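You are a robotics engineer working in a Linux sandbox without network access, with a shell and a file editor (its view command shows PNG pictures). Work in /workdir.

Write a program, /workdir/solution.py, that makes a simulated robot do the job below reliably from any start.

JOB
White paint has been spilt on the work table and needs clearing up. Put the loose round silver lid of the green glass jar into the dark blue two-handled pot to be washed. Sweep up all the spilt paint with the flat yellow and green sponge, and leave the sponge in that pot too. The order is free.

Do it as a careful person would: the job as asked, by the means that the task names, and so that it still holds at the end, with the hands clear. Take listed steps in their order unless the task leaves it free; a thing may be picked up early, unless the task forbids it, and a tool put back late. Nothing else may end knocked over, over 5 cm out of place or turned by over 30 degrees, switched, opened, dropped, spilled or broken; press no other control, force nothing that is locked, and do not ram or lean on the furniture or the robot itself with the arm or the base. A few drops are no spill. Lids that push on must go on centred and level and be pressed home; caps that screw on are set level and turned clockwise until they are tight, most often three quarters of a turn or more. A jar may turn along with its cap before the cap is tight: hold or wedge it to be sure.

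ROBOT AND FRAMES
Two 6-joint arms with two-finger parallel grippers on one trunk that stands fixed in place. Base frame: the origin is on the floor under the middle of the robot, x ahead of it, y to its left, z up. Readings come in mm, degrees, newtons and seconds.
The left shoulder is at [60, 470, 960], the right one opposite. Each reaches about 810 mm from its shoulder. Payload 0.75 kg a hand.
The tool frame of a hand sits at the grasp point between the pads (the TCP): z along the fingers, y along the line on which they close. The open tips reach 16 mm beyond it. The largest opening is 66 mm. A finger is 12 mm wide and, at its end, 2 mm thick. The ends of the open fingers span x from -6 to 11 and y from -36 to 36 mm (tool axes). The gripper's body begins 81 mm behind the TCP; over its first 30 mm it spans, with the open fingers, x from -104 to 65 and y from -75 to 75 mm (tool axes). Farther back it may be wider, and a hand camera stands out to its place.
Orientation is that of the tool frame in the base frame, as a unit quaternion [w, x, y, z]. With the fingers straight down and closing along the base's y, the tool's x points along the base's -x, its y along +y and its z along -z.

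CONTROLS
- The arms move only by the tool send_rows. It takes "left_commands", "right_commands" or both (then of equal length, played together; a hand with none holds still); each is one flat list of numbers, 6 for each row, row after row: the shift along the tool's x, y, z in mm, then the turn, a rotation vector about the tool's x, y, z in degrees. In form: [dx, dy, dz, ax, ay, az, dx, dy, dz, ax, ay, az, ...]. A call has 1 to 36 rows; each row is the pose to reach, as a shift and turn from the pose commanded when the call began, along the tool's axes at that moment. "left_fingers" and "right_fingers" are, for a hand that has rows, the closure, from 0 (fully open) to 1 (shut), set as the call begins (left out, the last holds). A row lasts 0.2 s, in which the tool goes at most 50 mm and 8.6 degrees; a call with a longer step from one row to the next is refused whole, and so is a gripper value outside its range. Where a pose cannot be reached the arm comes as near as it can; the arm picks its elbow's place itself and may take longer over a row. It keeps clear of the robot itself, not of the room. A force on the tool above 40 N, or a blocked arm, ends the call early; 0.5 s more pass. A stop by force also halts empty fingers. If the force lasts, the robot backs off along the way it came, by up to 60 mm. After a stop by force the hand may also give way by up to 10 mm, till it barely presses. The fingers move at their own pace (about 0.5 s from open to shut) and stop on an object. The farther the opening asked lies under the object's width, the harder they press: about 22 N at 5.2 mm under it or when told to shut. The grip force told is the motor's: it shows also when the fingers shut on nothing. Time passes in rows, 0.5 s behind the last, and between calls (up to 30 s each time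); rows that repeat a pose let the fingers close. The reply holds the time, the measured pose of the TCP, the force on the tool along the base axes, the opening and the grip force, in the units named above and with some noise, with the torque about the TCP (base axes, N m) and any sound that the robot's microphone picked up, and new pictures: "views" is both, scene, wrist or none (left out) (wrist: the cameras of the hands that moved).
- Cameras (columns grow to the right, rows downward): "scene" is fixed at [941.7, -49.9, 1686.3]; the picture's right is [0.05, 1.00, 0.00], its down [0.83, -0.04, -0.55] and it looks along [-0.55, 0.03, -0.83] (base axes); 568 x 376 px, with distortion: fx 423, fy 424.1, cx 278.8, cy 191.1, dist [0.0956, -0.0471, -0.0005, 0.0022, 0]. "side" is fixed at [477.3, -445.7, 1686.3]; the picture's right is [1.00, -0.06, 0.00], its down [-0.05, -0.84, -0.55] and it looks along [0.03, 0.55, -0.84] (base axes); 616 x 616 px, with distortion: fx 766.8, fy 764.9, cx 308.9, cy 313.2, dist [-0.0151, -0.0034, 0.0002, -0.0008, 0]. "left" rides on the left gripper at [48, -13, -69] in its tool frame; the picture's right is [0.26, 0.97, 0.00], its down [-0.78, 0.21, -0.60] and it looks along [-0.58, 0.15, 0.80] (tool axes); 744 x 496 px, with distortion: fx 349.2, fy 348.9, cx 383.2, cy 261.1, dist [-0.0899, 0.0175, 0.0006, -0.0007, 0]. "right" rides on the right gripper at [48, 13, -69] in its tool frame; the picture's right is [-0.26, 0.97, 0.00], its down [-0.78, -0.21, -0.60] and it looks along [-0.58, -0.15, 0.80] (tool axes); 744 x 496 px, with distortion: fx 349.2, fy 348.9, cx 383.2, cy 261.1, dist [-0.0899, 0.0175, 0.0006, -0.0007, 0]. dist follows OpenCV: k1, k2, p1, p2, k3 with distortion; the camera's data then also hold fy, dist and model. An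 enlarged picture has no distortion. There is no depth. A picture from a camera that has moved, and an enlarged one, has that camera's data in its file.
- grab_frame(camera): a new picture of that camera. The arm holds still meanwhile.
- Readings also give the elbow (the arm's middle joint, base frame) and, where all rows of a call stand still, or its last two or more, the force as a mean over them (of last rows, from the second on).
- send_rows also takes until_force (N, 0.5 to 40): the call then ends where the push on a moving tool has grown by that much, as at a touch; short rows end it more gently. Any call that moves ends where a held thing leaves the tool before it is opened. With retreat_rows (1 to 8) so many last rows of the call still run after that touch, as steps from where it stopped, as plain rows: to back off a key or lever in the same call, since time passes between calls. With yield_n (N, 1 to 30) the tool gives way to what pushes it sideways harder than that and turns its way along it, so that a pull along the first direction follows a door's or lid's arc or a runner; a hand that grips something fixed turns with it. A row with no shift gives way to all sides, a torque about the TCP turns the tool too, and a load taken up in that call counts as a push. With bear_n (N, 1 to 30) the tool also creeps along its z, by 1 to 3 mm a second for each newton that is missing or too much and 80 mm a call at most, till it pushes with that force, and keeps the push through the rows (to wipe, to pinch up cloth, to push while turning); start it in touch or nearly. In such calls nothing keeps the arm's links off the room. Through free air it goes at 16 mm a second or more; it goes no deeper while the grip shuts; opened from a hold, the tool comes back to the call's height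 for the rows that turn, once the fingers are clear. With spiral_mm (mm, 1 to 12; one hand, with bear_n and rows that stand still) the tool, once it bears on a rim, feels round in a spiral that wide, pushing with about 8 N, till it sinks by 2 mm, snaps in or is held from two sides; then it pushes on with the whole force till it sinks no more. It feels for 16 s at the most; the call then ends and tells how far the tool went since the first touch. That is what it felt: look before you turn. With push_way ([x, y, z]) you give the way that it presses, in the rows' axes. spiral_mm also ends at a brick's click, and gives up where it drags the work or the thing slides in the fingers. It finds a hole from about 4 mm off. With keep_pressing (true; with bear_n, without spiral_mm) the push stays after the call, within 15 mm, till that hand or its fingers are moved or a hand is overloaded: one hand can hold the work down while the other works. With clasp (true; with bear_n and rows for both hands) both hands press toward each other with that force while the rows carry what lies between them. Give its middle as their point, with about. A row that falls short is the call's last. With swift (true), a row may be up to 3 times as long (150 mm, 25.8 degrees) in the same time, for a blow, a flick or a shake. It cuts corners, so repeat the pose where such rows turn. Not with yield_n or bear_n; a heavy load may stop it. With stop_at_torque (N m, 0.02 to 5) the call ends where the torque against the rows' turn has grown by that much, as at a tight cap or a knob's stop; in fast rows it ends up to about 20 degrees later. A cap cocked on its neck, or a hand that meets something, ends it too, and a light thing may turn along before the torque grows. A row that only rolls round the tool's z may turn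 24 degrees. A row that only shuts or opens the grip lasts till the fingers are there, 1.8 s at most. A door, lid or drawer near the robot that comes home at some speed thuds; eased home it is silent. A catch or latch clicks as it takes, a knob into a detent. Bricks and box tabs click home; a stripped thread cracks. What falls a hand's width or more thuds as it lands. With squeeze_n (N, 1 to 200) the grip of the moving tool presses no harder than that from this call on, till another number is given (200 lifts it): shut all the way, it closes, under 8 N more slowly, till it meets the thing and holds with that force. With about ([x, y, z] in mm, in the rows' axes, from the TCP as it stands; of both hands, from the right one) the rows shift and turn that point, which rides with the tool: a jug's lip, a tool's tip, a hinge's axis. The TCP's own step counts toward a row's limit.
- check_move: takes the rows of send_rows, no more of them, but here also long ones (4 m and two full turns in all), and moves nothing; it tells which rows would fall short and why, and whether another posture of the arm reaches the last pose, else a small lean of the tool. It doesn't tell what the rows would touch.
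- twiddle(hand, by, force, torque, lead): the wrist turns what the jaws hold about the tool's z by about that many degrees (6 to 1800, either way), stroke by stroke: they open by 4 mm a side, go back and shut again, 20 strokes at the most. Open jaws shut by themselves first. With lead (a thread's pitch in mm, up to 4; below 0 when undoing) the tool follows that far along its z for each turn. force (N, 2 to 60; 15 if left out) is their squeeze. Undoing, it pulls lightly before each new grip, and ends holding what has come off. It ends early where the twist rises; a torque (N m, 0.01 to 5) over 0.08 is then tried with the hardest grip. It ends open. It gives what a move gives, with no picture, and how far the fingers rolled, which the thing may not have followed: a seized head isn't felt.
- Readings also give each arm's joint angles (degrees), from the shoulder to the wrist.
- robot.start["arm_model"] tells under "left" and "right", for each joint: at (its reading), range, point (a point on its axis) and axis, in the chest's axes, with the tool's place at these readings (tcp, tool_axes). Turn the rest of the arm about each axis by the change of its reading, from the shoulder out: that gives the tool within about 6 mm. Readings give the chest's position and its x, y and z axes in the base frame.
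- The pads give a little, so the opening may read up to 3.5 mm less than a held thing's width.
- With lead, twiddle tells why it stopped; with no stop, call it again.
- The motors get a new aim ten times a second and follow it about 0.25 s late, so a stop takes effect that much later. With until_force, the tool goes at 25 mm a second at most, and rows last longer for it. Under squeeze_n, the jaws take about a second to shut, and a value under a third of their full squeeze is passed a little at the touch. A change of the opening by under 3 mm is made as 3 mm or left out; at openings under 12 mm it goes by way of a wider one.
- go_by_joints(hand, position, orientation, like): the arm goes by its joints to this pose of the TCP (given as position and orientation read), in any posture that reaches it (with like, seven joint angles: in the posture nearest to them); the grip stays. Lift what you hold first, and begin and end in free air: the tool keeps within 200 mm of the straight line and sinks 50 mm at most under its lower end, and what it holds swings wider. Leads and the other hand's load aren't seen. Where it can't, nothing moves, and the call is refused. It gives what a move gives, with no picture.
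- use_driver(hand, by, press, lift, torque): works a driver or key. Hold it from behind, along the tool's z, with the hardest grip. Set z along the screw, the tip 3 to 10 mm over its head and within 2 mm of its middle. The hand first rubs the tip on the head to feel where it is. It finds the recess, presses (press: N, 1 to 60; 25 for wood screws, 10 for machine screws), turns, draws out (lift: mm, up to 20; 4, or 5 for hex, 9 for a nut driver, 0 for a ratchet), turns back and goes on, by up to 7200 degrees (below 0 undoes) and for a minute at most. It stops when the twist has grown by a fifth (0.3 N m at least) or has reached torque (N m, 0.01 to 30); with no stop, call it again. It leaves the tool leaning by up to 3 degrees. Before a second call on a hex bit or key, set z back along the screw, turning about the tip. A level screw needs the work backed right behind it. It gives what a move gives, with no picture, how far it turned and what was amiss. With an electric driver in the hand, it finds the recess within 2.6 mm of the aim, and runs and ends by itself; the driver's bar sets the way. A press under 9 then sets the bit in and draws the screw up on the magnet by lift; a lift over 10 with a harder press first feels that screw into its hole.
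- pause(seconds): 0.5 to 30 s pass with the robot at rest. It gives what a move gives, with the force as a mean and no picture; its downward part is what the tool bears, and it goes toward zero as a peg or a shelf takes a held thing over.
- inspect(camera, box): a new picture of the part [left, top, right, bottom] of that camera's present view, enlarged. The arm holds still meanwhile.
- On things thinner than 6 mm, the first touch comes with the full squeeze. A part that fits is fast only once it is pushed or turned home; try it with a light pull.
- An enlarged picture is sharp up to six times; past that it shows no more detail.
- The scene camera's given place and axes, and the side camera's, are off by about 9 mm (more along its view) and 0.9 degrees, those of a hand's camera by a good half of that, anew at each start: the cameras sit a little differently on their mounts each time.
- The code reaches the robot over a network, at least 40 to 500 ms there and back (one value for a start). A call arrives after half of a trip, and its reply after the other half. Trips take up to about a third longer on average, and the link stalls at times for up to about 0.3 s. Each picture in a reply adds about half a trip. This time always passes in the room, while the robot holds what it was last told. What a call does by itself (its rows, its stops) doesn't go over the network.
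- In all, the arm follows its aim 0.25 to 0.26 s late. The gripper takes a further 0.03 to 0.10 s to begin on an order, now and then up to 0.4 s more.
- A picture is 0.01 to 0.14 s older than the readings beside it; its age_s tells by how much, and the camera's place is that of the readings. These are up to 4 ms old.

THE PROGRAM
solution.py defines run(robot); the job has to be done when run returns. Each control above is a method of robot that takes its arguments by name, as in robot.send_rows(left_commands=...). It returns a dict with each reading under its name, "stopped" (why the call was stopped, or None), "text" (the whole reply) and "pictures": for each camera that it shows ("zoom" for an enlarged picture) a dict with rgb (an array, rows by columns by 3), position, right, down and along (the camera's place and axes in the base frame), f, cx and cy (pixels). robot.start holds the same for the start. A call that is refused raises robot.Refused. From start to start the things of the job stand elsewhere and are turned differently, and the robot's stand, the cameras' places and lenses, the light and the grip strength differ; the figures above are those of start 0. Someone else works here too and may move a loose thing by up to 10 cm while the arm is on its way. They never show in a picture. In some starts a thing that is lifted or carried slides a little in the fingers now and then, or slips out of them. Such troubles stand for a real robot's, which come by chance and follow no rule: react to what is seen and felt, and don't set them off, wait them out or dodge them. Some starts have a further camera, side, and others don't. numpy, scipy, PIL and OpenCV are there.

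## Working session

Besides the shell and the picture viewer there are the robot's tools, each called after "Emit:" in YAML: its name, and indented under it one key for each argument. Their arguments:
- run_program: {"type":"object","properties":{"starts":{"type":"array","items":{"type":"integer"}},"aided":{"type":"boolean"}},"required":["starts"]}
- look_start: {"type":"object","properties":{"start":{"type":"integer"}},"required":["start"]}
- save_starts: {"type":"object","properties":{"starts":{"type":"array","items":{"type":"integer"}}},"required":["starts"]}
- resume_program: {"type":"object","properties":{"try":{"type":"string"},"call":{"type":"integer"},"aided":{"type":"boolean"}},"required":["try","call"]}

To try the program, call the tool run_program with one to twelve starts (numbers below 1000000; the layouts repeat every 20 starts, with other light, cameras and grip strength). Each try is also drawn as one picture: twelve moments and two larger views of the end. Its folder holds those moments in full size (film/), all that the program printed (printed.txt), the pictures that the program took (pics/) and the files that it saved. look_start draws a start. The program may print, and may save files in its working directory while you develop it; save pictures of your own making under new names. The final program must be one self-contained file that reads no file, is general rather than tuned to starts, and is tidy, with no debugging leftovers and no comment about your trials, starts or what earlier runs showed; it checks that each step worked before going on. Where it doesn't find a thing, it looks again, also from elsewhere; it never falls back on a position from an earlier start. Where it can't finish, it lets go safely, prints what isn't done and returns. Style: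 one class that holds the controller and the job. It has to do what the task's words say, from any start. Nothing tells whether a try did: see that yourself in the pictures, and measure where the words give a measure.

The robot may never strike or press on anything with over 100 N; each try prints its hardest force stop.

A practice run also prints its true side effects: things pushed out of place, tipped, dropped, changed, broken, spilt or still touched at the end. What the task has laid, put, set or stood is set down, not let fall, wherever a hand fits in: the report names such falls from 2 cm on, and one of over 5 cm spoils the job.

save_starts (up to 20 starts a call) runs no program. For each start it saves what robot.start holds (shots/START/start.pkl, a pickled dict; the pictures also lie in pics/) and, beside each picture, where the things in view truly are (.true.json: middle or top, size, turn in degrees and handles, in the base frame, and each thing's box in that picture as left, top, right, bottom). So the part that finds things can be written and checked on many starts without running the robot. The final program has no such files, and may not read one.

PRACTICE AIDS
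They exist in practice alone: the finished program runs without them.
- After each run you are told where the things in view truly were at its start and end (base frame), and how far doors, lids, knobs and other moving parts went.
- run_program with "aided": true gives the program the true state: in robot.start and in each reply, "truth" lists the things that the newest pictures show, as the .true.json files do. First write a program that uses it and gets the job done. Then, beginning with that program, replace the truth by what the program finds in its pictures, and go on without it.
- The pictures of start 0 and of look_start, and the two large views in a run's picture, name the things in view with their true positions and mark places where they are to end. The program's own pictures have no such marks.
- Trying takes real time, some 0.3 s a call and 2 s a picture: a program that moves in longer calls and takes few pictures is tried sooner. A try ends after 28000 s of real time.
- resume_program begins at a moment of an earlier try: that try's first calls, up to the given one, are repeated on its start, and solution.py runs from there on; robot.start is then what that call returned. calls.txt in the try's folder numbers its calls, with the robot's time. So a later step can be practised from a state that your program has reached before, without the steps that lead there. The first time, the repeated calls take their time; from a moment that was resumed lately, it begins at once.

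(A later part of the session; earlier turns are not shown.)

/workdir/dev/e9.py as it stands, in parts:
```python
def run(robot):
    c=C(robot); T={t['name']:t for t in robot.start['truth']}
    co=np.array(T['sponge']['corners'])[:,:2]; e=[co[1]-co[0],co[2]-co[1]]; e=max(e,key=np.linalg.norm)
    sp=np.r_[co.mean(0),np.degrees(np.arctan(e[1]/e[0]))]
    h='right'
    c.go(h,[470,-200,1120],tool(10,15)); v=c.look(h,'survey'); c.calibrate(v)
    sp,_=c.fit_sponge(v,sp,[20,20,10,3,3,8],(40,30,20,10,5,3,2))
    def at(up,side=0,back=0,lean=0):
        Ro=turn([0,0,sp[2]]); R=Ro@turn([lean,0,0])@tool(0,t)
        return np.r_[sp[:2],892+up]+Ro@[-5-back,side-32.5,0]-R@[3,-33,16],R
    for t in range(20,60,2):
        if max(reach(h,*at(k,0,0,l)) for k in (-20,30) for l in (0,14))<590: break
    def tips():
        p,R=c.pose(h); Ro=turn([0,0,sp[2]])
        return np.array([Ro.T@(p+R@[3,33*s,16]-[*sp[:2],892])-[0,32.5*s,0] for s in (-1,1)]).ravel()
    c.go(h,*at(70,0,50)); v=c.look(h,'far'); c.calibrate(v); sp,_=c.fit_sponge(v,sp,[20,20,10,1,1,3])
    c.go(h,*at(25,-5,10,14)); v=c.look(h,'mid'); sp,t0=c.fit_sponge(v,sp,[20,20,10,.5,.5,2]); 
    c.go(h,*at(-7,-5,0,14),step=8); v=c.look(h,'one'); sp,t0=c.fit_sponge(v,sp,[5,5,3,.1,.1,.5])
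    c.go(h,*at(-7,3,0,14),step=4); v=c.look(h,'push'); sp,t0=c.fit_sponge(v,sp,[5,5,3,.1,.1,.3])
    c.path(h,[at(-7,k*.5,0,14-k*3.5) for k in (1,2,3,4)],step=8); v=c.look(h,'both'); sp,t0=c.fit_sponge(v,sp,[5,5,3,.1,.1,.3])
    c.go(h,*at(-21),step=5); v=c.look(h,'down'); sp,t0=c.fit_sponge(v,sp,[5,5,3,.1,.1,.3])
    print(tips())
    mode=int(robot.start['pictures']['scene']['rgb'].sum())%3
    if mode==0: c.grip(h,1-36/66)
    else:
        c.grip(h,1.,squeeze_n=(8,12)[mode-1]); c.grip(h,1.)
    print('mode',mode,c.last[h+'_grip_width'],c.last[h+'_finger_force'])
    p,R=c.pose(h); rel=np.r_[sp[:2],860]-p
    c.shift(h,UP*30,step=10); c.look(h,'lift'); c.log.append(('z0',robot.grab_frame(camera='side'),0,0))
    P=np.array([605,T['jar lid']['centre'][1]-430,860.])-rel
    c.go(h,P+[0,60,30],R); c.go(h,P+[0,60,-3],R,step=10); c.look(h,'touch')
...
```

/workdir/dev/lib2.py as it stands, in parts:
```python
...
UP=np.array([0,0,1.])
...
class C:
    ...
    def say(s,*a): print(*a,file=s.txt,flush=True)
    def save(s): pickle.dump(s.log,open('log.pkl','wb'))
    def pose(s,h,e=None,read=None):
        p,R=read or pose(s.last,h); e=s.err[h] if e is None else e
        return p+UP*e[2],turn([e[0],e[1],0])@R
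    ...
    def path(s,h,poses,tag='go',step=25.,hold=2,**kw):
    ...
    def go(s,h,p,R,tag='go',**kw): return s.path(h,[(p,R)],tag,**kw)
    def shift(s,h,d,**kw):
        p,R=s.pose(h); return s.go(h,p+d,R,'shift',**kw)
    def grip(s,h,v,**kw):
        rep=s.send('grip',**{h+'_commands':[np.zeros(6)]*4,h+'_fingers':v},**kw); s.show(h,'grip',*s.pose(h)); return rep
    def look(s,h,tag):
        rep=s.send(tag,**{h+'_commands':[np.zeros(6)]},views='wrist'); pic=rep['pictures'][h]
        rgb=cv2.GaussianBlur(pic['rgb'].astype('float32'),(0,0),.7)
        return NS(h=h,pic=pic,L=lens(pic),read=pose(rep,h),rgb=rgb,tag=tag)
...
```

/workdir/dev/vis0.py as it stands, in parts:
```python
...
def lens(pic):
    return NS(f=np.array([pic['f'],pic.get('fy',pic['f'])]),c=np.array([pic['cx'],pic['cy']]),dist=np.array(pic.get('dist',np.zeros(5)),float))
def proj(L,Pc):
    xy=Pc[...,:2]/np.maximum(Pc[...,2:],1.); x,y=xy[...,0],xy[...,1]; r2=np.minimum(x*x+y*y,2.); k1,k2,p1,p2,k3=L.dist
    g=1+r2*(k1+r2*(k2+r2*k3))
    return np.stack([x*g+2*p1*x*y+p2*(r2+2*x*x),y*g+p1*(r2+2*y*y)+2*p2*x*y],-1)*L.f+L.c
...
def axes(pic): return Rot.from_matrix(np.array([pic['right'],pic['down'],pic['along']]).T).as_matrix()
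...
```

View /workdir/view/a.png

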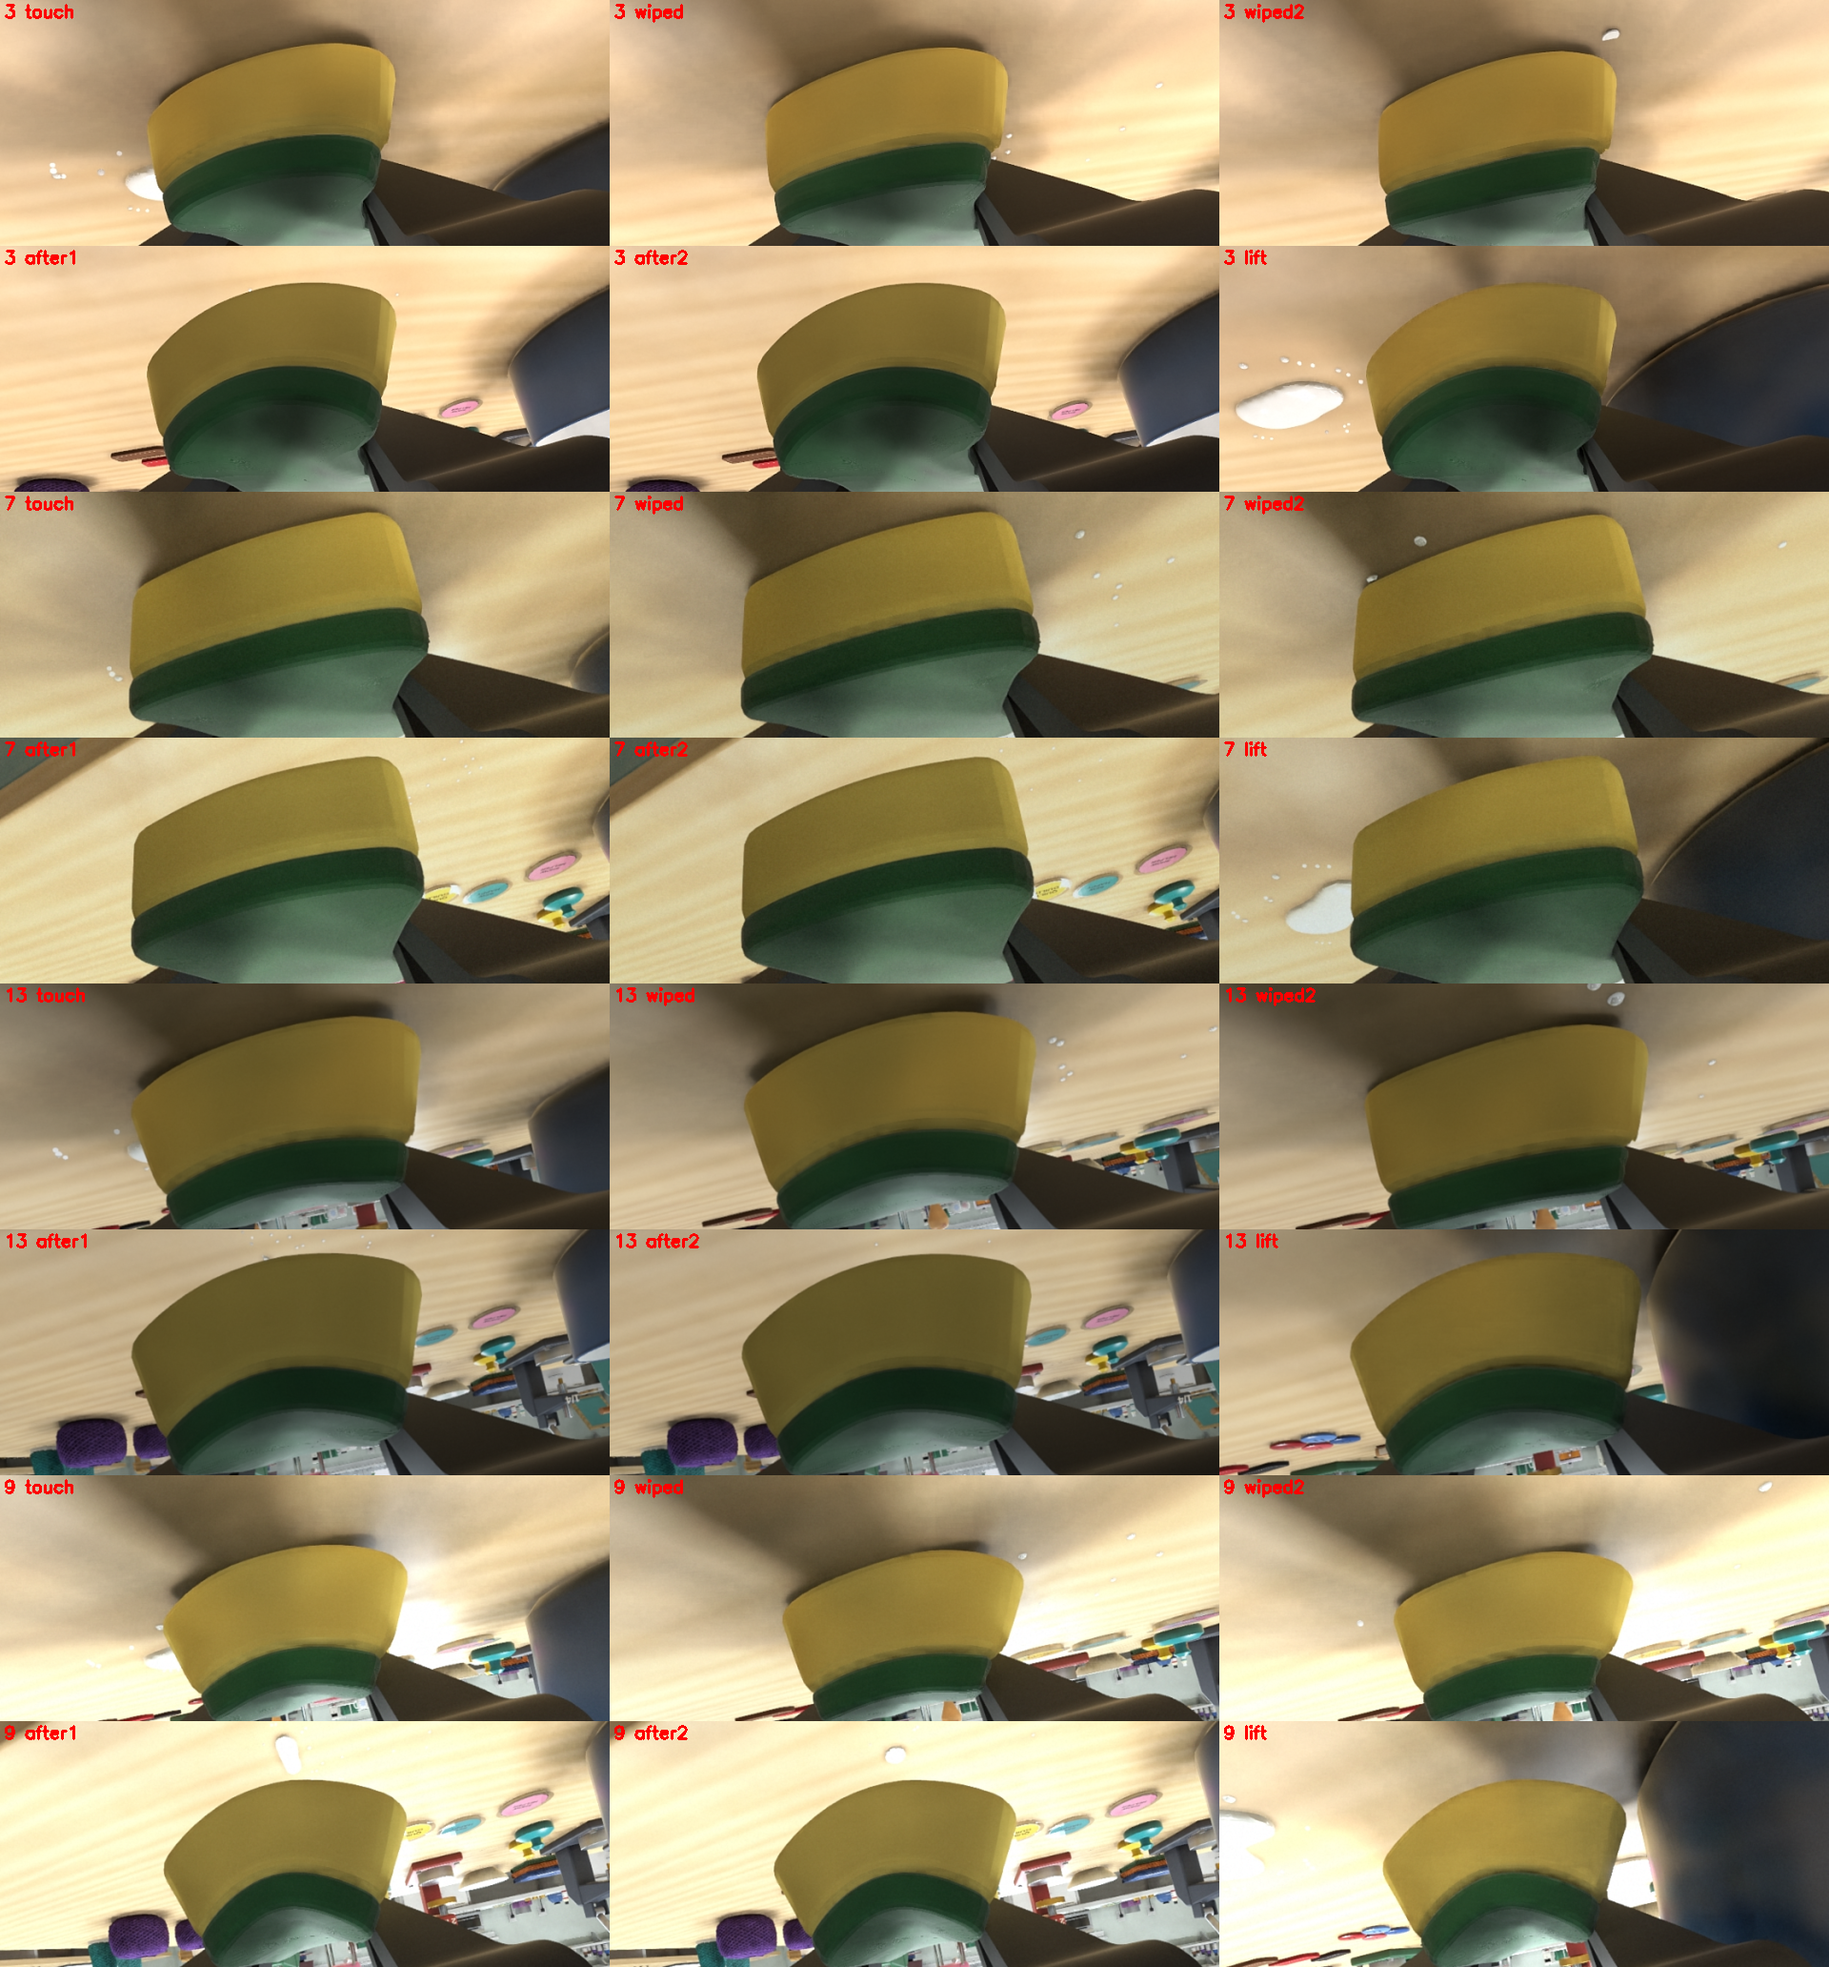

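```bash
cd /workdir; python3 - <<'E'
s=open('dev/e9.py').read()
a=s.index("    mode=int(")
s=s[:a].replace("    h='right'\n","""    h='right'
    paint=np.array([605,T['jar lid']['centre'][1]-430,860.])
    def zoom(tag):
        for cam in ('scene','side'):
            pic=robot.start['pictures'][cam]; q=proj(lens(pic),(paint+np.array([[a,b,0] for a in (-75,75) for b in (-90,110)])-pic['position'])@axes(pic))
            H,W=pic['rgb'].shape[:2]; box=np.clip(np.r_[q.min(0),q.max(0)],0,[W,H,W,H])
            try: c.log.append((tag+cam,robot.inspect(camera=cam,box=[int(x) for x in box]),0,0))
            except robot.Refused as e: c.say(e)
    zoom('z0')
""")+'''    c.grip(h,1-42/66); c.grip(h,1-42/66)
    p,R=c.pose(h); rel=np.r_[sp[:2],860]-p; P=paint-rel
    c.shift(h,UP*30,step=10); away=P+[-60,-260,60]
    c.go(h,away,R); zoom('z1')
    for k in range(4):
        d=(-3,-3,-8,-8)[k]; x=(0,0,-15,15)[k]
        c.go(h,P+[x,60,30],R); c.go(h,P+[x,60,d],R,step=10)
        c.path(h,[(P+[x,-60,d],R)]+([(P+[x,60,d],R),(P+[x,-60,d],R)] if k else []),'wipe',step=12); c.look(h,'wiped%d'%k)
        c.path(h,[(P+[x,-60,30],R),(away,R)]); zoom('z%d'%(k+2))
    print(c.last[h+'_grip_width'],c.last[h+'_finger_force'])
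    c.save()
'''
open('dev/e10.py','w').write(s)
E
cat dev/kin.py dev/vis0.py dev/lib2.py dev/e10.py > solution.py
```

```text
(no output)
```

Emit:
run_program:
  starts: [0,7,9,14]
  aided: true

```text
start 0: the program ran to its end; ended at 96 s after 50 calls; force stops 0; side effects: sponge is still touched; picture: runs/011_start0/film.png
truly, at the start (base frame, mm): jar lid middle [590.0, 180.0, 867.0], turned 90.0 degrees; enamel dye pot middle [611.0, 17.0, 910.0], turned 174.0 degrees; sponge middle [600.0, -140.0, 876.0]
truly, at the end (base frame, mm): jar lid middle [590.0, 180.0, 867.0], turned 90.0 degrees; enamel dye pot middle [612.0, 19.0, 910.0], turned 174.0 degrees; sponge middle [621.0, -257.0, 877.0]; badge blank middle [810.0, -220.0, 863.0], turned -90.0 degrees; coat button middle [800.0, -335.0, 862.0], turned 142.0 degrees; coat button middle [800.0, -370.0, 862.0], turned 56.0 degrees; coat button middle [835.0, -335.0, 862.0], turned -48.0 degrees; coat button middle [835.0, -370.0, 862.0], turned 165.0 degrees; badge blank middle [840.0, -145.0, 863.0], turned -90.0 degrees; badge blank middle [810.0, -70.0, 863.0], turned -90.0 degrees; rubber stamp middle [950.0, -340.0, 899.0], turned -100.0 degrees; leather fob middle [890.0, -510.0, 863.0], turned 101.0 degrees; pattern weight middle [950.0, 10.0, 880.0], turned -144.0 degrees
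truly, parts that move: badge press ram slides from 0 (shut) to 42 (open) mm: -0 at the start, -0 to -0 on the way, -0 at the end
[ -2.8  -0.1 -12.7  -3.    0.9 -12.1]
43.5 4.3

start 7: the program ran to its end; ended at 100 s after 50 calls; force stops 0; side effects: sponge is still touched; picture: runs/011_start7/film.png
truly, at the start (base frame, mm): jar lid middle [590.0, 230.0, 867.0], turned 90.0 degrees; enamel dye pot middle [682.0, 67.0, 910.0], turned -178.0 degrees; sponge middle [600.0, -90.0, 876.0]
truly, at the end (base frame, mm): jar lid middle [590.0, 230.0, 867.0], turned 90.0 degrees; enamel dye pot middle [682.0, 67.0, 910.0], turned -178.0 degrees; sponge middle [546.0, -477.0, 941.0]; leather fob middle [800.0, -500.0, 863.0], turned 90.0 degrees; coat button middle [800.0, -320.0, 862.0], turned 56.0 degrees; leather fob middle [845.0, -480.0, 863.0], turned 87.0 degrees; coat button middle [800.0, -285.0, 862.0], turned 142.0 degrees; coat button middle [835.0, -320.0, 862.0], turned 165.0 degrees; leather fob middle [890.0, -460.0, 863.0], turned 101.0 degrees; coat button middle [835.0, -285.0, 862.0], turned -48.0 degrees; yarn cake middle [880.0, -710.0, 900.0], turned -23.0 degrees; badge blank middle [810.0, -170.0, 863.0], turned -90.0 degrees
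[ -4.9  -0.6 -19.   -4.3   0.4 -18.9]
40.9 6.2

start 9: the program ran to its end; ended at 101 s after 50 calls; force stops 0; side effects: sponge is still touched; picture: runs/011_start9/film.png
truly, at the start (base frame, mm): jar lid middle [590.0, 230.0, 867.0], turned 90.0 degrees; enamel dye pot middle [655.0, 70.0, 910.0], turned -180.0 degrees; sponge middle [642.0, -82.0, 876.0]
truly, at the end (base frame, mm): jar lid middle [590.0, 230.0, 867.0], turned 90.0 degrees; enamel dye pot middle [655.0, 70.0, 910.0], turned -180.0 degrees; sponge middle [545.0, -459.0, 932.0]; leather fob middle [800.0, -500.0, 863.0], turned 90.0 degrees; coat button middle [800.0, -320.0, 862.0], turned 56.0 degrees; leather fob middle [845.0, -480.0, 863.0], turned 87.0 degrees; coat button middle [800.0, -285.0, 862.0], turned 142.0 degrees; coat button middle [835.0, -320.0, 862.0], turned 165.0 degrees; coat button middle [835.0, -285.0, 862.0], turned -48.0 degrees; leather fob middle [890.0, -460.0, 863.0], turned 101.0 degrees; badge blank middle [810.0, -170.0, 863.0], turned -90.0 degrees; yarn cake middle [880.0, -710.0, 900.0], turned -23.0 degrees
truly, parts that move: badge press ram slides from 0 (shut) to 42 (open) mm: -0 at the start, -0 to -0 on the way, -0 at the end
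[ -5.1   0.  -20.   -5.3   1.  -20. ]
40.4 7.5

start 14: the program ran to its end; ended at 114 s after 50 calls; force stops 0; side effects: sponge is still touched; picture: runs/011_start14/film.png
truly, at the start (base frame, mm): jar lid middle [590.0, 230.0, 867.0], turned 90.0 degrees; enamel dye pot middle [655.0, 70.0, 910.0], turned -180.0 degrees; sponge middle [573.0, -84.0, 876.0]
truly, at the end (base frame, mm): jar lid middle [590.0, 230.0, 867.0], turned 90.0 degrees; enamel dye pot middle [655.0, 70.0, 910.0], turned -180.0 degrees; sponge middle [545.0, -461.0, 935.0]; leather fob middle [800.0, -500.0, 863.0], turned 90.0 degrees; coat button middle [800.0, -320.0, 862.0], turned 56.0 degrees; coat button middle [800.0, -285.0, 862.0], turned 142.0 degrees; coat button middle [835.0, -320.0, 862.0], turned 165.0 degrees; coat button middle [835.0, -285.0, 862.0], turned -48.0 degrees; badge blank middle [810.0, -170.0, 863.0], turned -90.0 degrees; yarn cake middle [880.0, -710.0, 900.0], turned -23.0 degrees
[ -4.8  -0.2 -23.4  -5.4   0.8 -24.2]
43.2 6.2
```

```bash
cd /workdir; ls; ls dev runs; cat dev/kin.py; cat dev/lib2.py
```

```text
dev
mont.py
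pics
runs
shots
solution.py
start0
view
dev:
a2.py
a3.py
a4.py
a5.py
data.py
e1.py
e10.py
e2.py
e3.py
e4.py
e5.py
e6.py
e7.py
e8.py
e9.py
fing.py
kin.py
lib0.py
lib1.py
lib2.py
plot.py
sp.py
sp2.py
vis0.py

runs:
002_start5
003_start5
004_start0
004_start13
004_start14
004_start16
004_start17
004_start3
004_start7
004_start9
005_start0
005_start13
005_start3
005_start7
006_start13
006_start3
007_start0
007_start13
007_start14
007_start3
007_start7
007_start9
008_start0
008_start3
008_start7
009_start0
009_start13
009_start14
009_start3
009_start7
009_start9
010_start0
010_start13
010_start14
010_start3
010_start7
010_start9
011_start0
011_start14
011_start7
011_start9
import numpy as np
from scipy.spatial.transform import Rotation as Rot
SH={'left':np.array([60.,470,960]),'right':np.array([60.,-470,960])}
L1,L2,L3,BEND=305.94,300.0,199.75,np.arctan2(60,300)
def Rz(a): c,s=np.cos(a),np.sin(a); return np.array([[c,-s,0],[s,c,0],[0,0,1]])
def Ry(a): c,s=np.cos(a),np.sin(a); return np.array([[c,0,s],[0,1,0],[-s,0,c]])
def fk(h,q,jac=False):
    q=np.radians(q); A=Rz(q[0]); p1=SH[h]; p2=p1+A@Ry(q[1]+BEND)[:,2]*L1
    B=A@Ry(q[1]+q[2]); w=p2+B[:,2]*L2; Cc=B@Rz(q[3]); D=Cc@Ry(q[4]); E=D@Rz(q[5]); p=w+E[:,2]*L3
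    if not jac: return p,E
    ax=[np.array([0,0,1.]),A[:,1],A[:,1],B[:,2],Cc[:,1],D[:,2]]; pt=[p1,p1,p2,w,w,w]
    return p,E,np.array([np.r_[np.cross(a,p-o)/1000,a] for a,o in zip(ax,pt)]).T
def ik(h,p,R):
    w=np.array(p)-R[:,2]*L3-SH[h]; q0=np.arctan2(w[1],w[0]); r=np.hypot(w[0],w[1]); d=min(np.linalg.norm(w),L1+L2-1e-6)
    a=np.arctan2(r,w[2]); up=a-np.arccos((L1*L1+d*d-L2*L2)/(2*L1*d)); fo=a+np.arccos((L2*L2+d*d-L1*L1)/(2*L2*d))
    M=(Rz(q0)@Ry(fo)).T@R
    q3=np.arctan2(M[1,2],M[0,2]); q4=np.arccos(np.clip(M[2,2],-1,1)); q5=np.arctan2(M[2,1],-M[2,0])
    return np.degrees([q0,up-BEND,fo-up+BEND,q3,q4,q5])
def pose(rep,h): return np.array(rep[h+'_position']), Rot.from_quat(rep[h+'_orientation'],scalar_first=True).as_matrix()
import pickle
np.set_printoptions(suppress=True, precision=1, linewidth=200)
GIVE=np.array([.2,.385,.22,.8,.35,0]); FORTH=np.array([.1,.85,.33,.08,.15,0]); BACK=-np.array([.1,1.45,.42,.08,.15,0])
UP=np.array([0,0,1.])
def tool(az, tilt, side=0., roll=0.):
    return Rot.from_euler('ZYX',[az,-tilt,side],degrees=True).as_matrix()@np.diag([-1.,1,-1])@Rot.from_euler('z',roll,degrees=True).as_matrix()
def azim(h,p): return np.degrees(np.arctan2(p[1]-SH[h][1],p[0]-SH[h][0]))
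def reach(h,p,R): return np.linalg.norm(np.array(p)-R[:,2]*L3-SH[h])
def rv(R): return Rot.from_matrix(R).as_rotvec(degrees=True)
GREEN=np.vstack([ring(47.5,32.2,8,9),ring(47.5,32.2,8,14.7),ring(46.2,30.9,6.7,16)])
WHOLE=np.vstack([GREEN,ring(47.2,32.6,9.2,9),ring(47.2,32.6,9.2,-15)])
class C:
    def __init__(s,robot):
        s.r=robot; s.last=robot.start; s.log=[]; s.txt=open('dbg.txt','w'); s.n=0
        s.lag={h:np.zeros(6) for h in SH}; s.aim={h:pose(s.last,h) for h in SH}; s.err={h:np.zeros(3) for h in SH}; s.mount={}; s.nom={}; s.shots={}
        for h in SH:
            p,R=pose(s.last,h); pic=robot.start['pictures'][h]
            s.mount[h]=s.nom[h]=(R.T@(pic['position']-p),R.T@axes(pic)); s.shots[h]=[pic]
    def say(s,*a): print(*a,file=s.txt,flush=True)
    def save(s): pickle.dump(s.log,open('log.pkl','wb'))
    def pose(s,h,e=None,read=None):
        p,R=read or pose(s.last,h); e=s.err[h] if e is None else e
        return p+UP*e[2],turn([e[0],e[1],0])@R
    def send(s,tag,**kw):
        for h in SH:
            if h+'_commands' in kw: kw[h+'_commands']=[float(x) for x in np.ravel(kw[h+'_commands'])]
        s.last=rep=s.r.send_rows(**kw); s.log.append((tag,rep,{k:v for k,v in rep.items() if k!='pictures'},{})); return rep
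    def show(s,h,tag,p,R):
        rep=s.last; p1,R1=s.pose(h)
        s.say(tag,h[0],'t',rep['time'],'p',p1,'e',p1-p,rv(R1@R.T),'F',rep[h+'_wrist_force'],'w',rep[h+'_grip_width'],rep[h+'_finger_force'],rep['stopped'] or '', [l for l in rep['text'].split('\n') if not l.startswith(('left_','right_','chest','time')) and 'allow a turn' not in l and len(l)<200] or '')
    def strain(s,h):
        rep=s.last; q=ik(h,*pose(rep,h)); _,R,J=fk(h,q,True); F=np.array(rep[h+'_wrist_force'])
        return -GIVE*(J.T@np.r_[F,np.cross(-R[:,2]*.2,F)+rep[h+'_torque']])
    def path(s,h,poses,tag='go',step=25.,hold=2,**kw):
        e=s.err[h]; p0,R0=pose(s.last,h); q0=ik(h,p0,R0); pl=s.strain(h); pc,Rc=fk(h,q0+pl); pl=np.clip(pl,BACK,FORTH)
        qs=[q0]
        for pt,Rt in poses:
            p=np.array(pt,float)-UP*e[2]; R=turn([e[0],e[1],0]).T@Rt; w=rv(R0.T@R)
            n=int(max(1,np.ceil(np.linalg.norm(p-p0)/step),np.ceil(np.linalg.norm(w)/min(5,step/2))))
            qs+=[ik(h,p0+(p-p0)*k/n,R0@turn(w*k/n)) for k in range(1,n+1)]; p0,R0=p,R
        qs=np.array(qs); cmds=[]; ref=q0.copy()
        for k in range(len(qs)):
            ahead=qs[min(k+1,len(qs)-1)]; mv=np.abs(ahead-ref)>.1
            pl=np.where(mv,np.where(ahead>ref,FORTH,BACK),pl); ref=np.where(mv,ahead,ref); cmds.append(qs[k]+pl)
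        out=[];prev=np.zeros(6)
        for q in cmds:
            pk,Rk=fk(h,q); r=np.r_[Rc.T@(pk-pc),rv(Rc.T@Rk)]
            m=int(max(1,np.ceil(np.linalg.norm(r[:3]-prev[:3])/48),np.ceil(np.linalg.norm(r[3:]-prev[3:])/8)))
            out+=[prev+(r-prev)*(i+1)/m for i in range(m)]; prev=r
        rep=s.send(tag,**{h+'_commands':out+out[-1:]*hold},**kw); s.show(h,tag,pt,Rt)
        return rep
    def go(s,h,p,R,tag='go',**kw): return s.path(h,[(p,R)],tag,**kw)
    def shift(s,h,d,**kw):
        p,R=s.pose(h); return s.go(h,p+d,R,'shift',**kw)
    def grip(s,h,v,**kw):
        rep=s.send('grip',**{h+'_commands':[np.zeros(6)]*4,h+'_fingers':v},**kw); s.show(h,'grip',*s.pose(h)); return rep
    def look(s,h,tag):
        rep=s.send(tag,**{h+'_commands':[np.zeros(6)]},views='wrist'); pic=rep['pictures'][h]
        rgb=cv2.GaussianBlur(pic['rgb'].astype('float32'),(0,0),.7)
        return NS(h=h,pic=pic,L=lens(pic),read=pose(rep,h),rgb=rgb,tag=tag)
    def calibrate(s,v):
        s.shots[v.h].append(v.pic); s.mount[v.h]=calib(s.shots[v.h][1:],s.nom[v.h])
    def px(s,v,P,e=None):
        p,R=s.pose(v.h,e,v.read); m=s.mount[v.h]
        return proj(v.L,(P-p-R@m[0])@(R@m[1]))
    def fit_sponge(s,v,sp,sig,reaches=(20,10,5,3,2)):
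        r,g,b=np.moveaxis(v.rgb,2,0)
        dark=cv2.dilate(((v.rgb.max(2)<75)&(np.ptp(v.rgb,axis=2)<14)).astype('uint8'),np.ones((7,7)))>0
        ch=[-np.clip((g-np.maximum(r,b))/(g+10),-.05,.2),-np.clip((g-b)/(g+10),.3,.55)]
        for c in ch: c[dark]=np.nan
        x0=np.r_[sp,s.err[v.h]]; x=x0.copy()
        f=lambda x,P: s.px(v,P@turn([0,0,x[2]]).T+[x[0],x[1],876],x[3:])
        for reach in reaches:
            Ps=[];Ns=[];Ts=[]
            for k,W in enumerate((GREEN,WHOLE)):
                i,j,t,n=hull_points(lambda P:f(x,P),W); P=W[i]+(W[j]-W[i])*t[:,None]; a=f(x,P); o,st=find_edges(ch[k],a,n,reach)
                ok=(st>.02)&((k==0)|((i>=60)&(j>=60))); Ps.append(P[ok]); Ns.append(n[ok]); Ts.append((a+n*o[:,None])[ok])
            P,n,T=map(np.vstack,(Ps,Ns,Ts))
            res=lambda x:np.r_[((f(x,P)-T)*n).sum(1)/1.5,(x-x0)/sig]
            x=least_squares(res,x,loss='soft_l1' if reach>5 else 'cauchy').x
        s.err[v.h]=x[3:]; d=np.abs(res(x)[:-6])*1.5
        im=np.ascontiguousarray(v.pic['rgb'][:,:,::-1])
        for q in f(x,P): cv2.circle(im,tuple(np.round(q).astype(int)),1,(0,0,255),-1)
        s.n+=1; cv2.imwrite('d%02d_%s.jpg'%(s.n,v.tag),im)
        p,R=s.pose(v.h,None,v.read); Ro=turn([0,0,x[2]])
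        tip=Ro.T@(p+R@[3,0,16]-[x[0],x[1],876])
        s.say('  fit',v.tag,x,'n',len(d),'good',(d<1).sum(),'tip in sponge',tip,'closing',np.degrees(Ro.T@R[:,1])[[0,2]])
        return x[:3],tip
```

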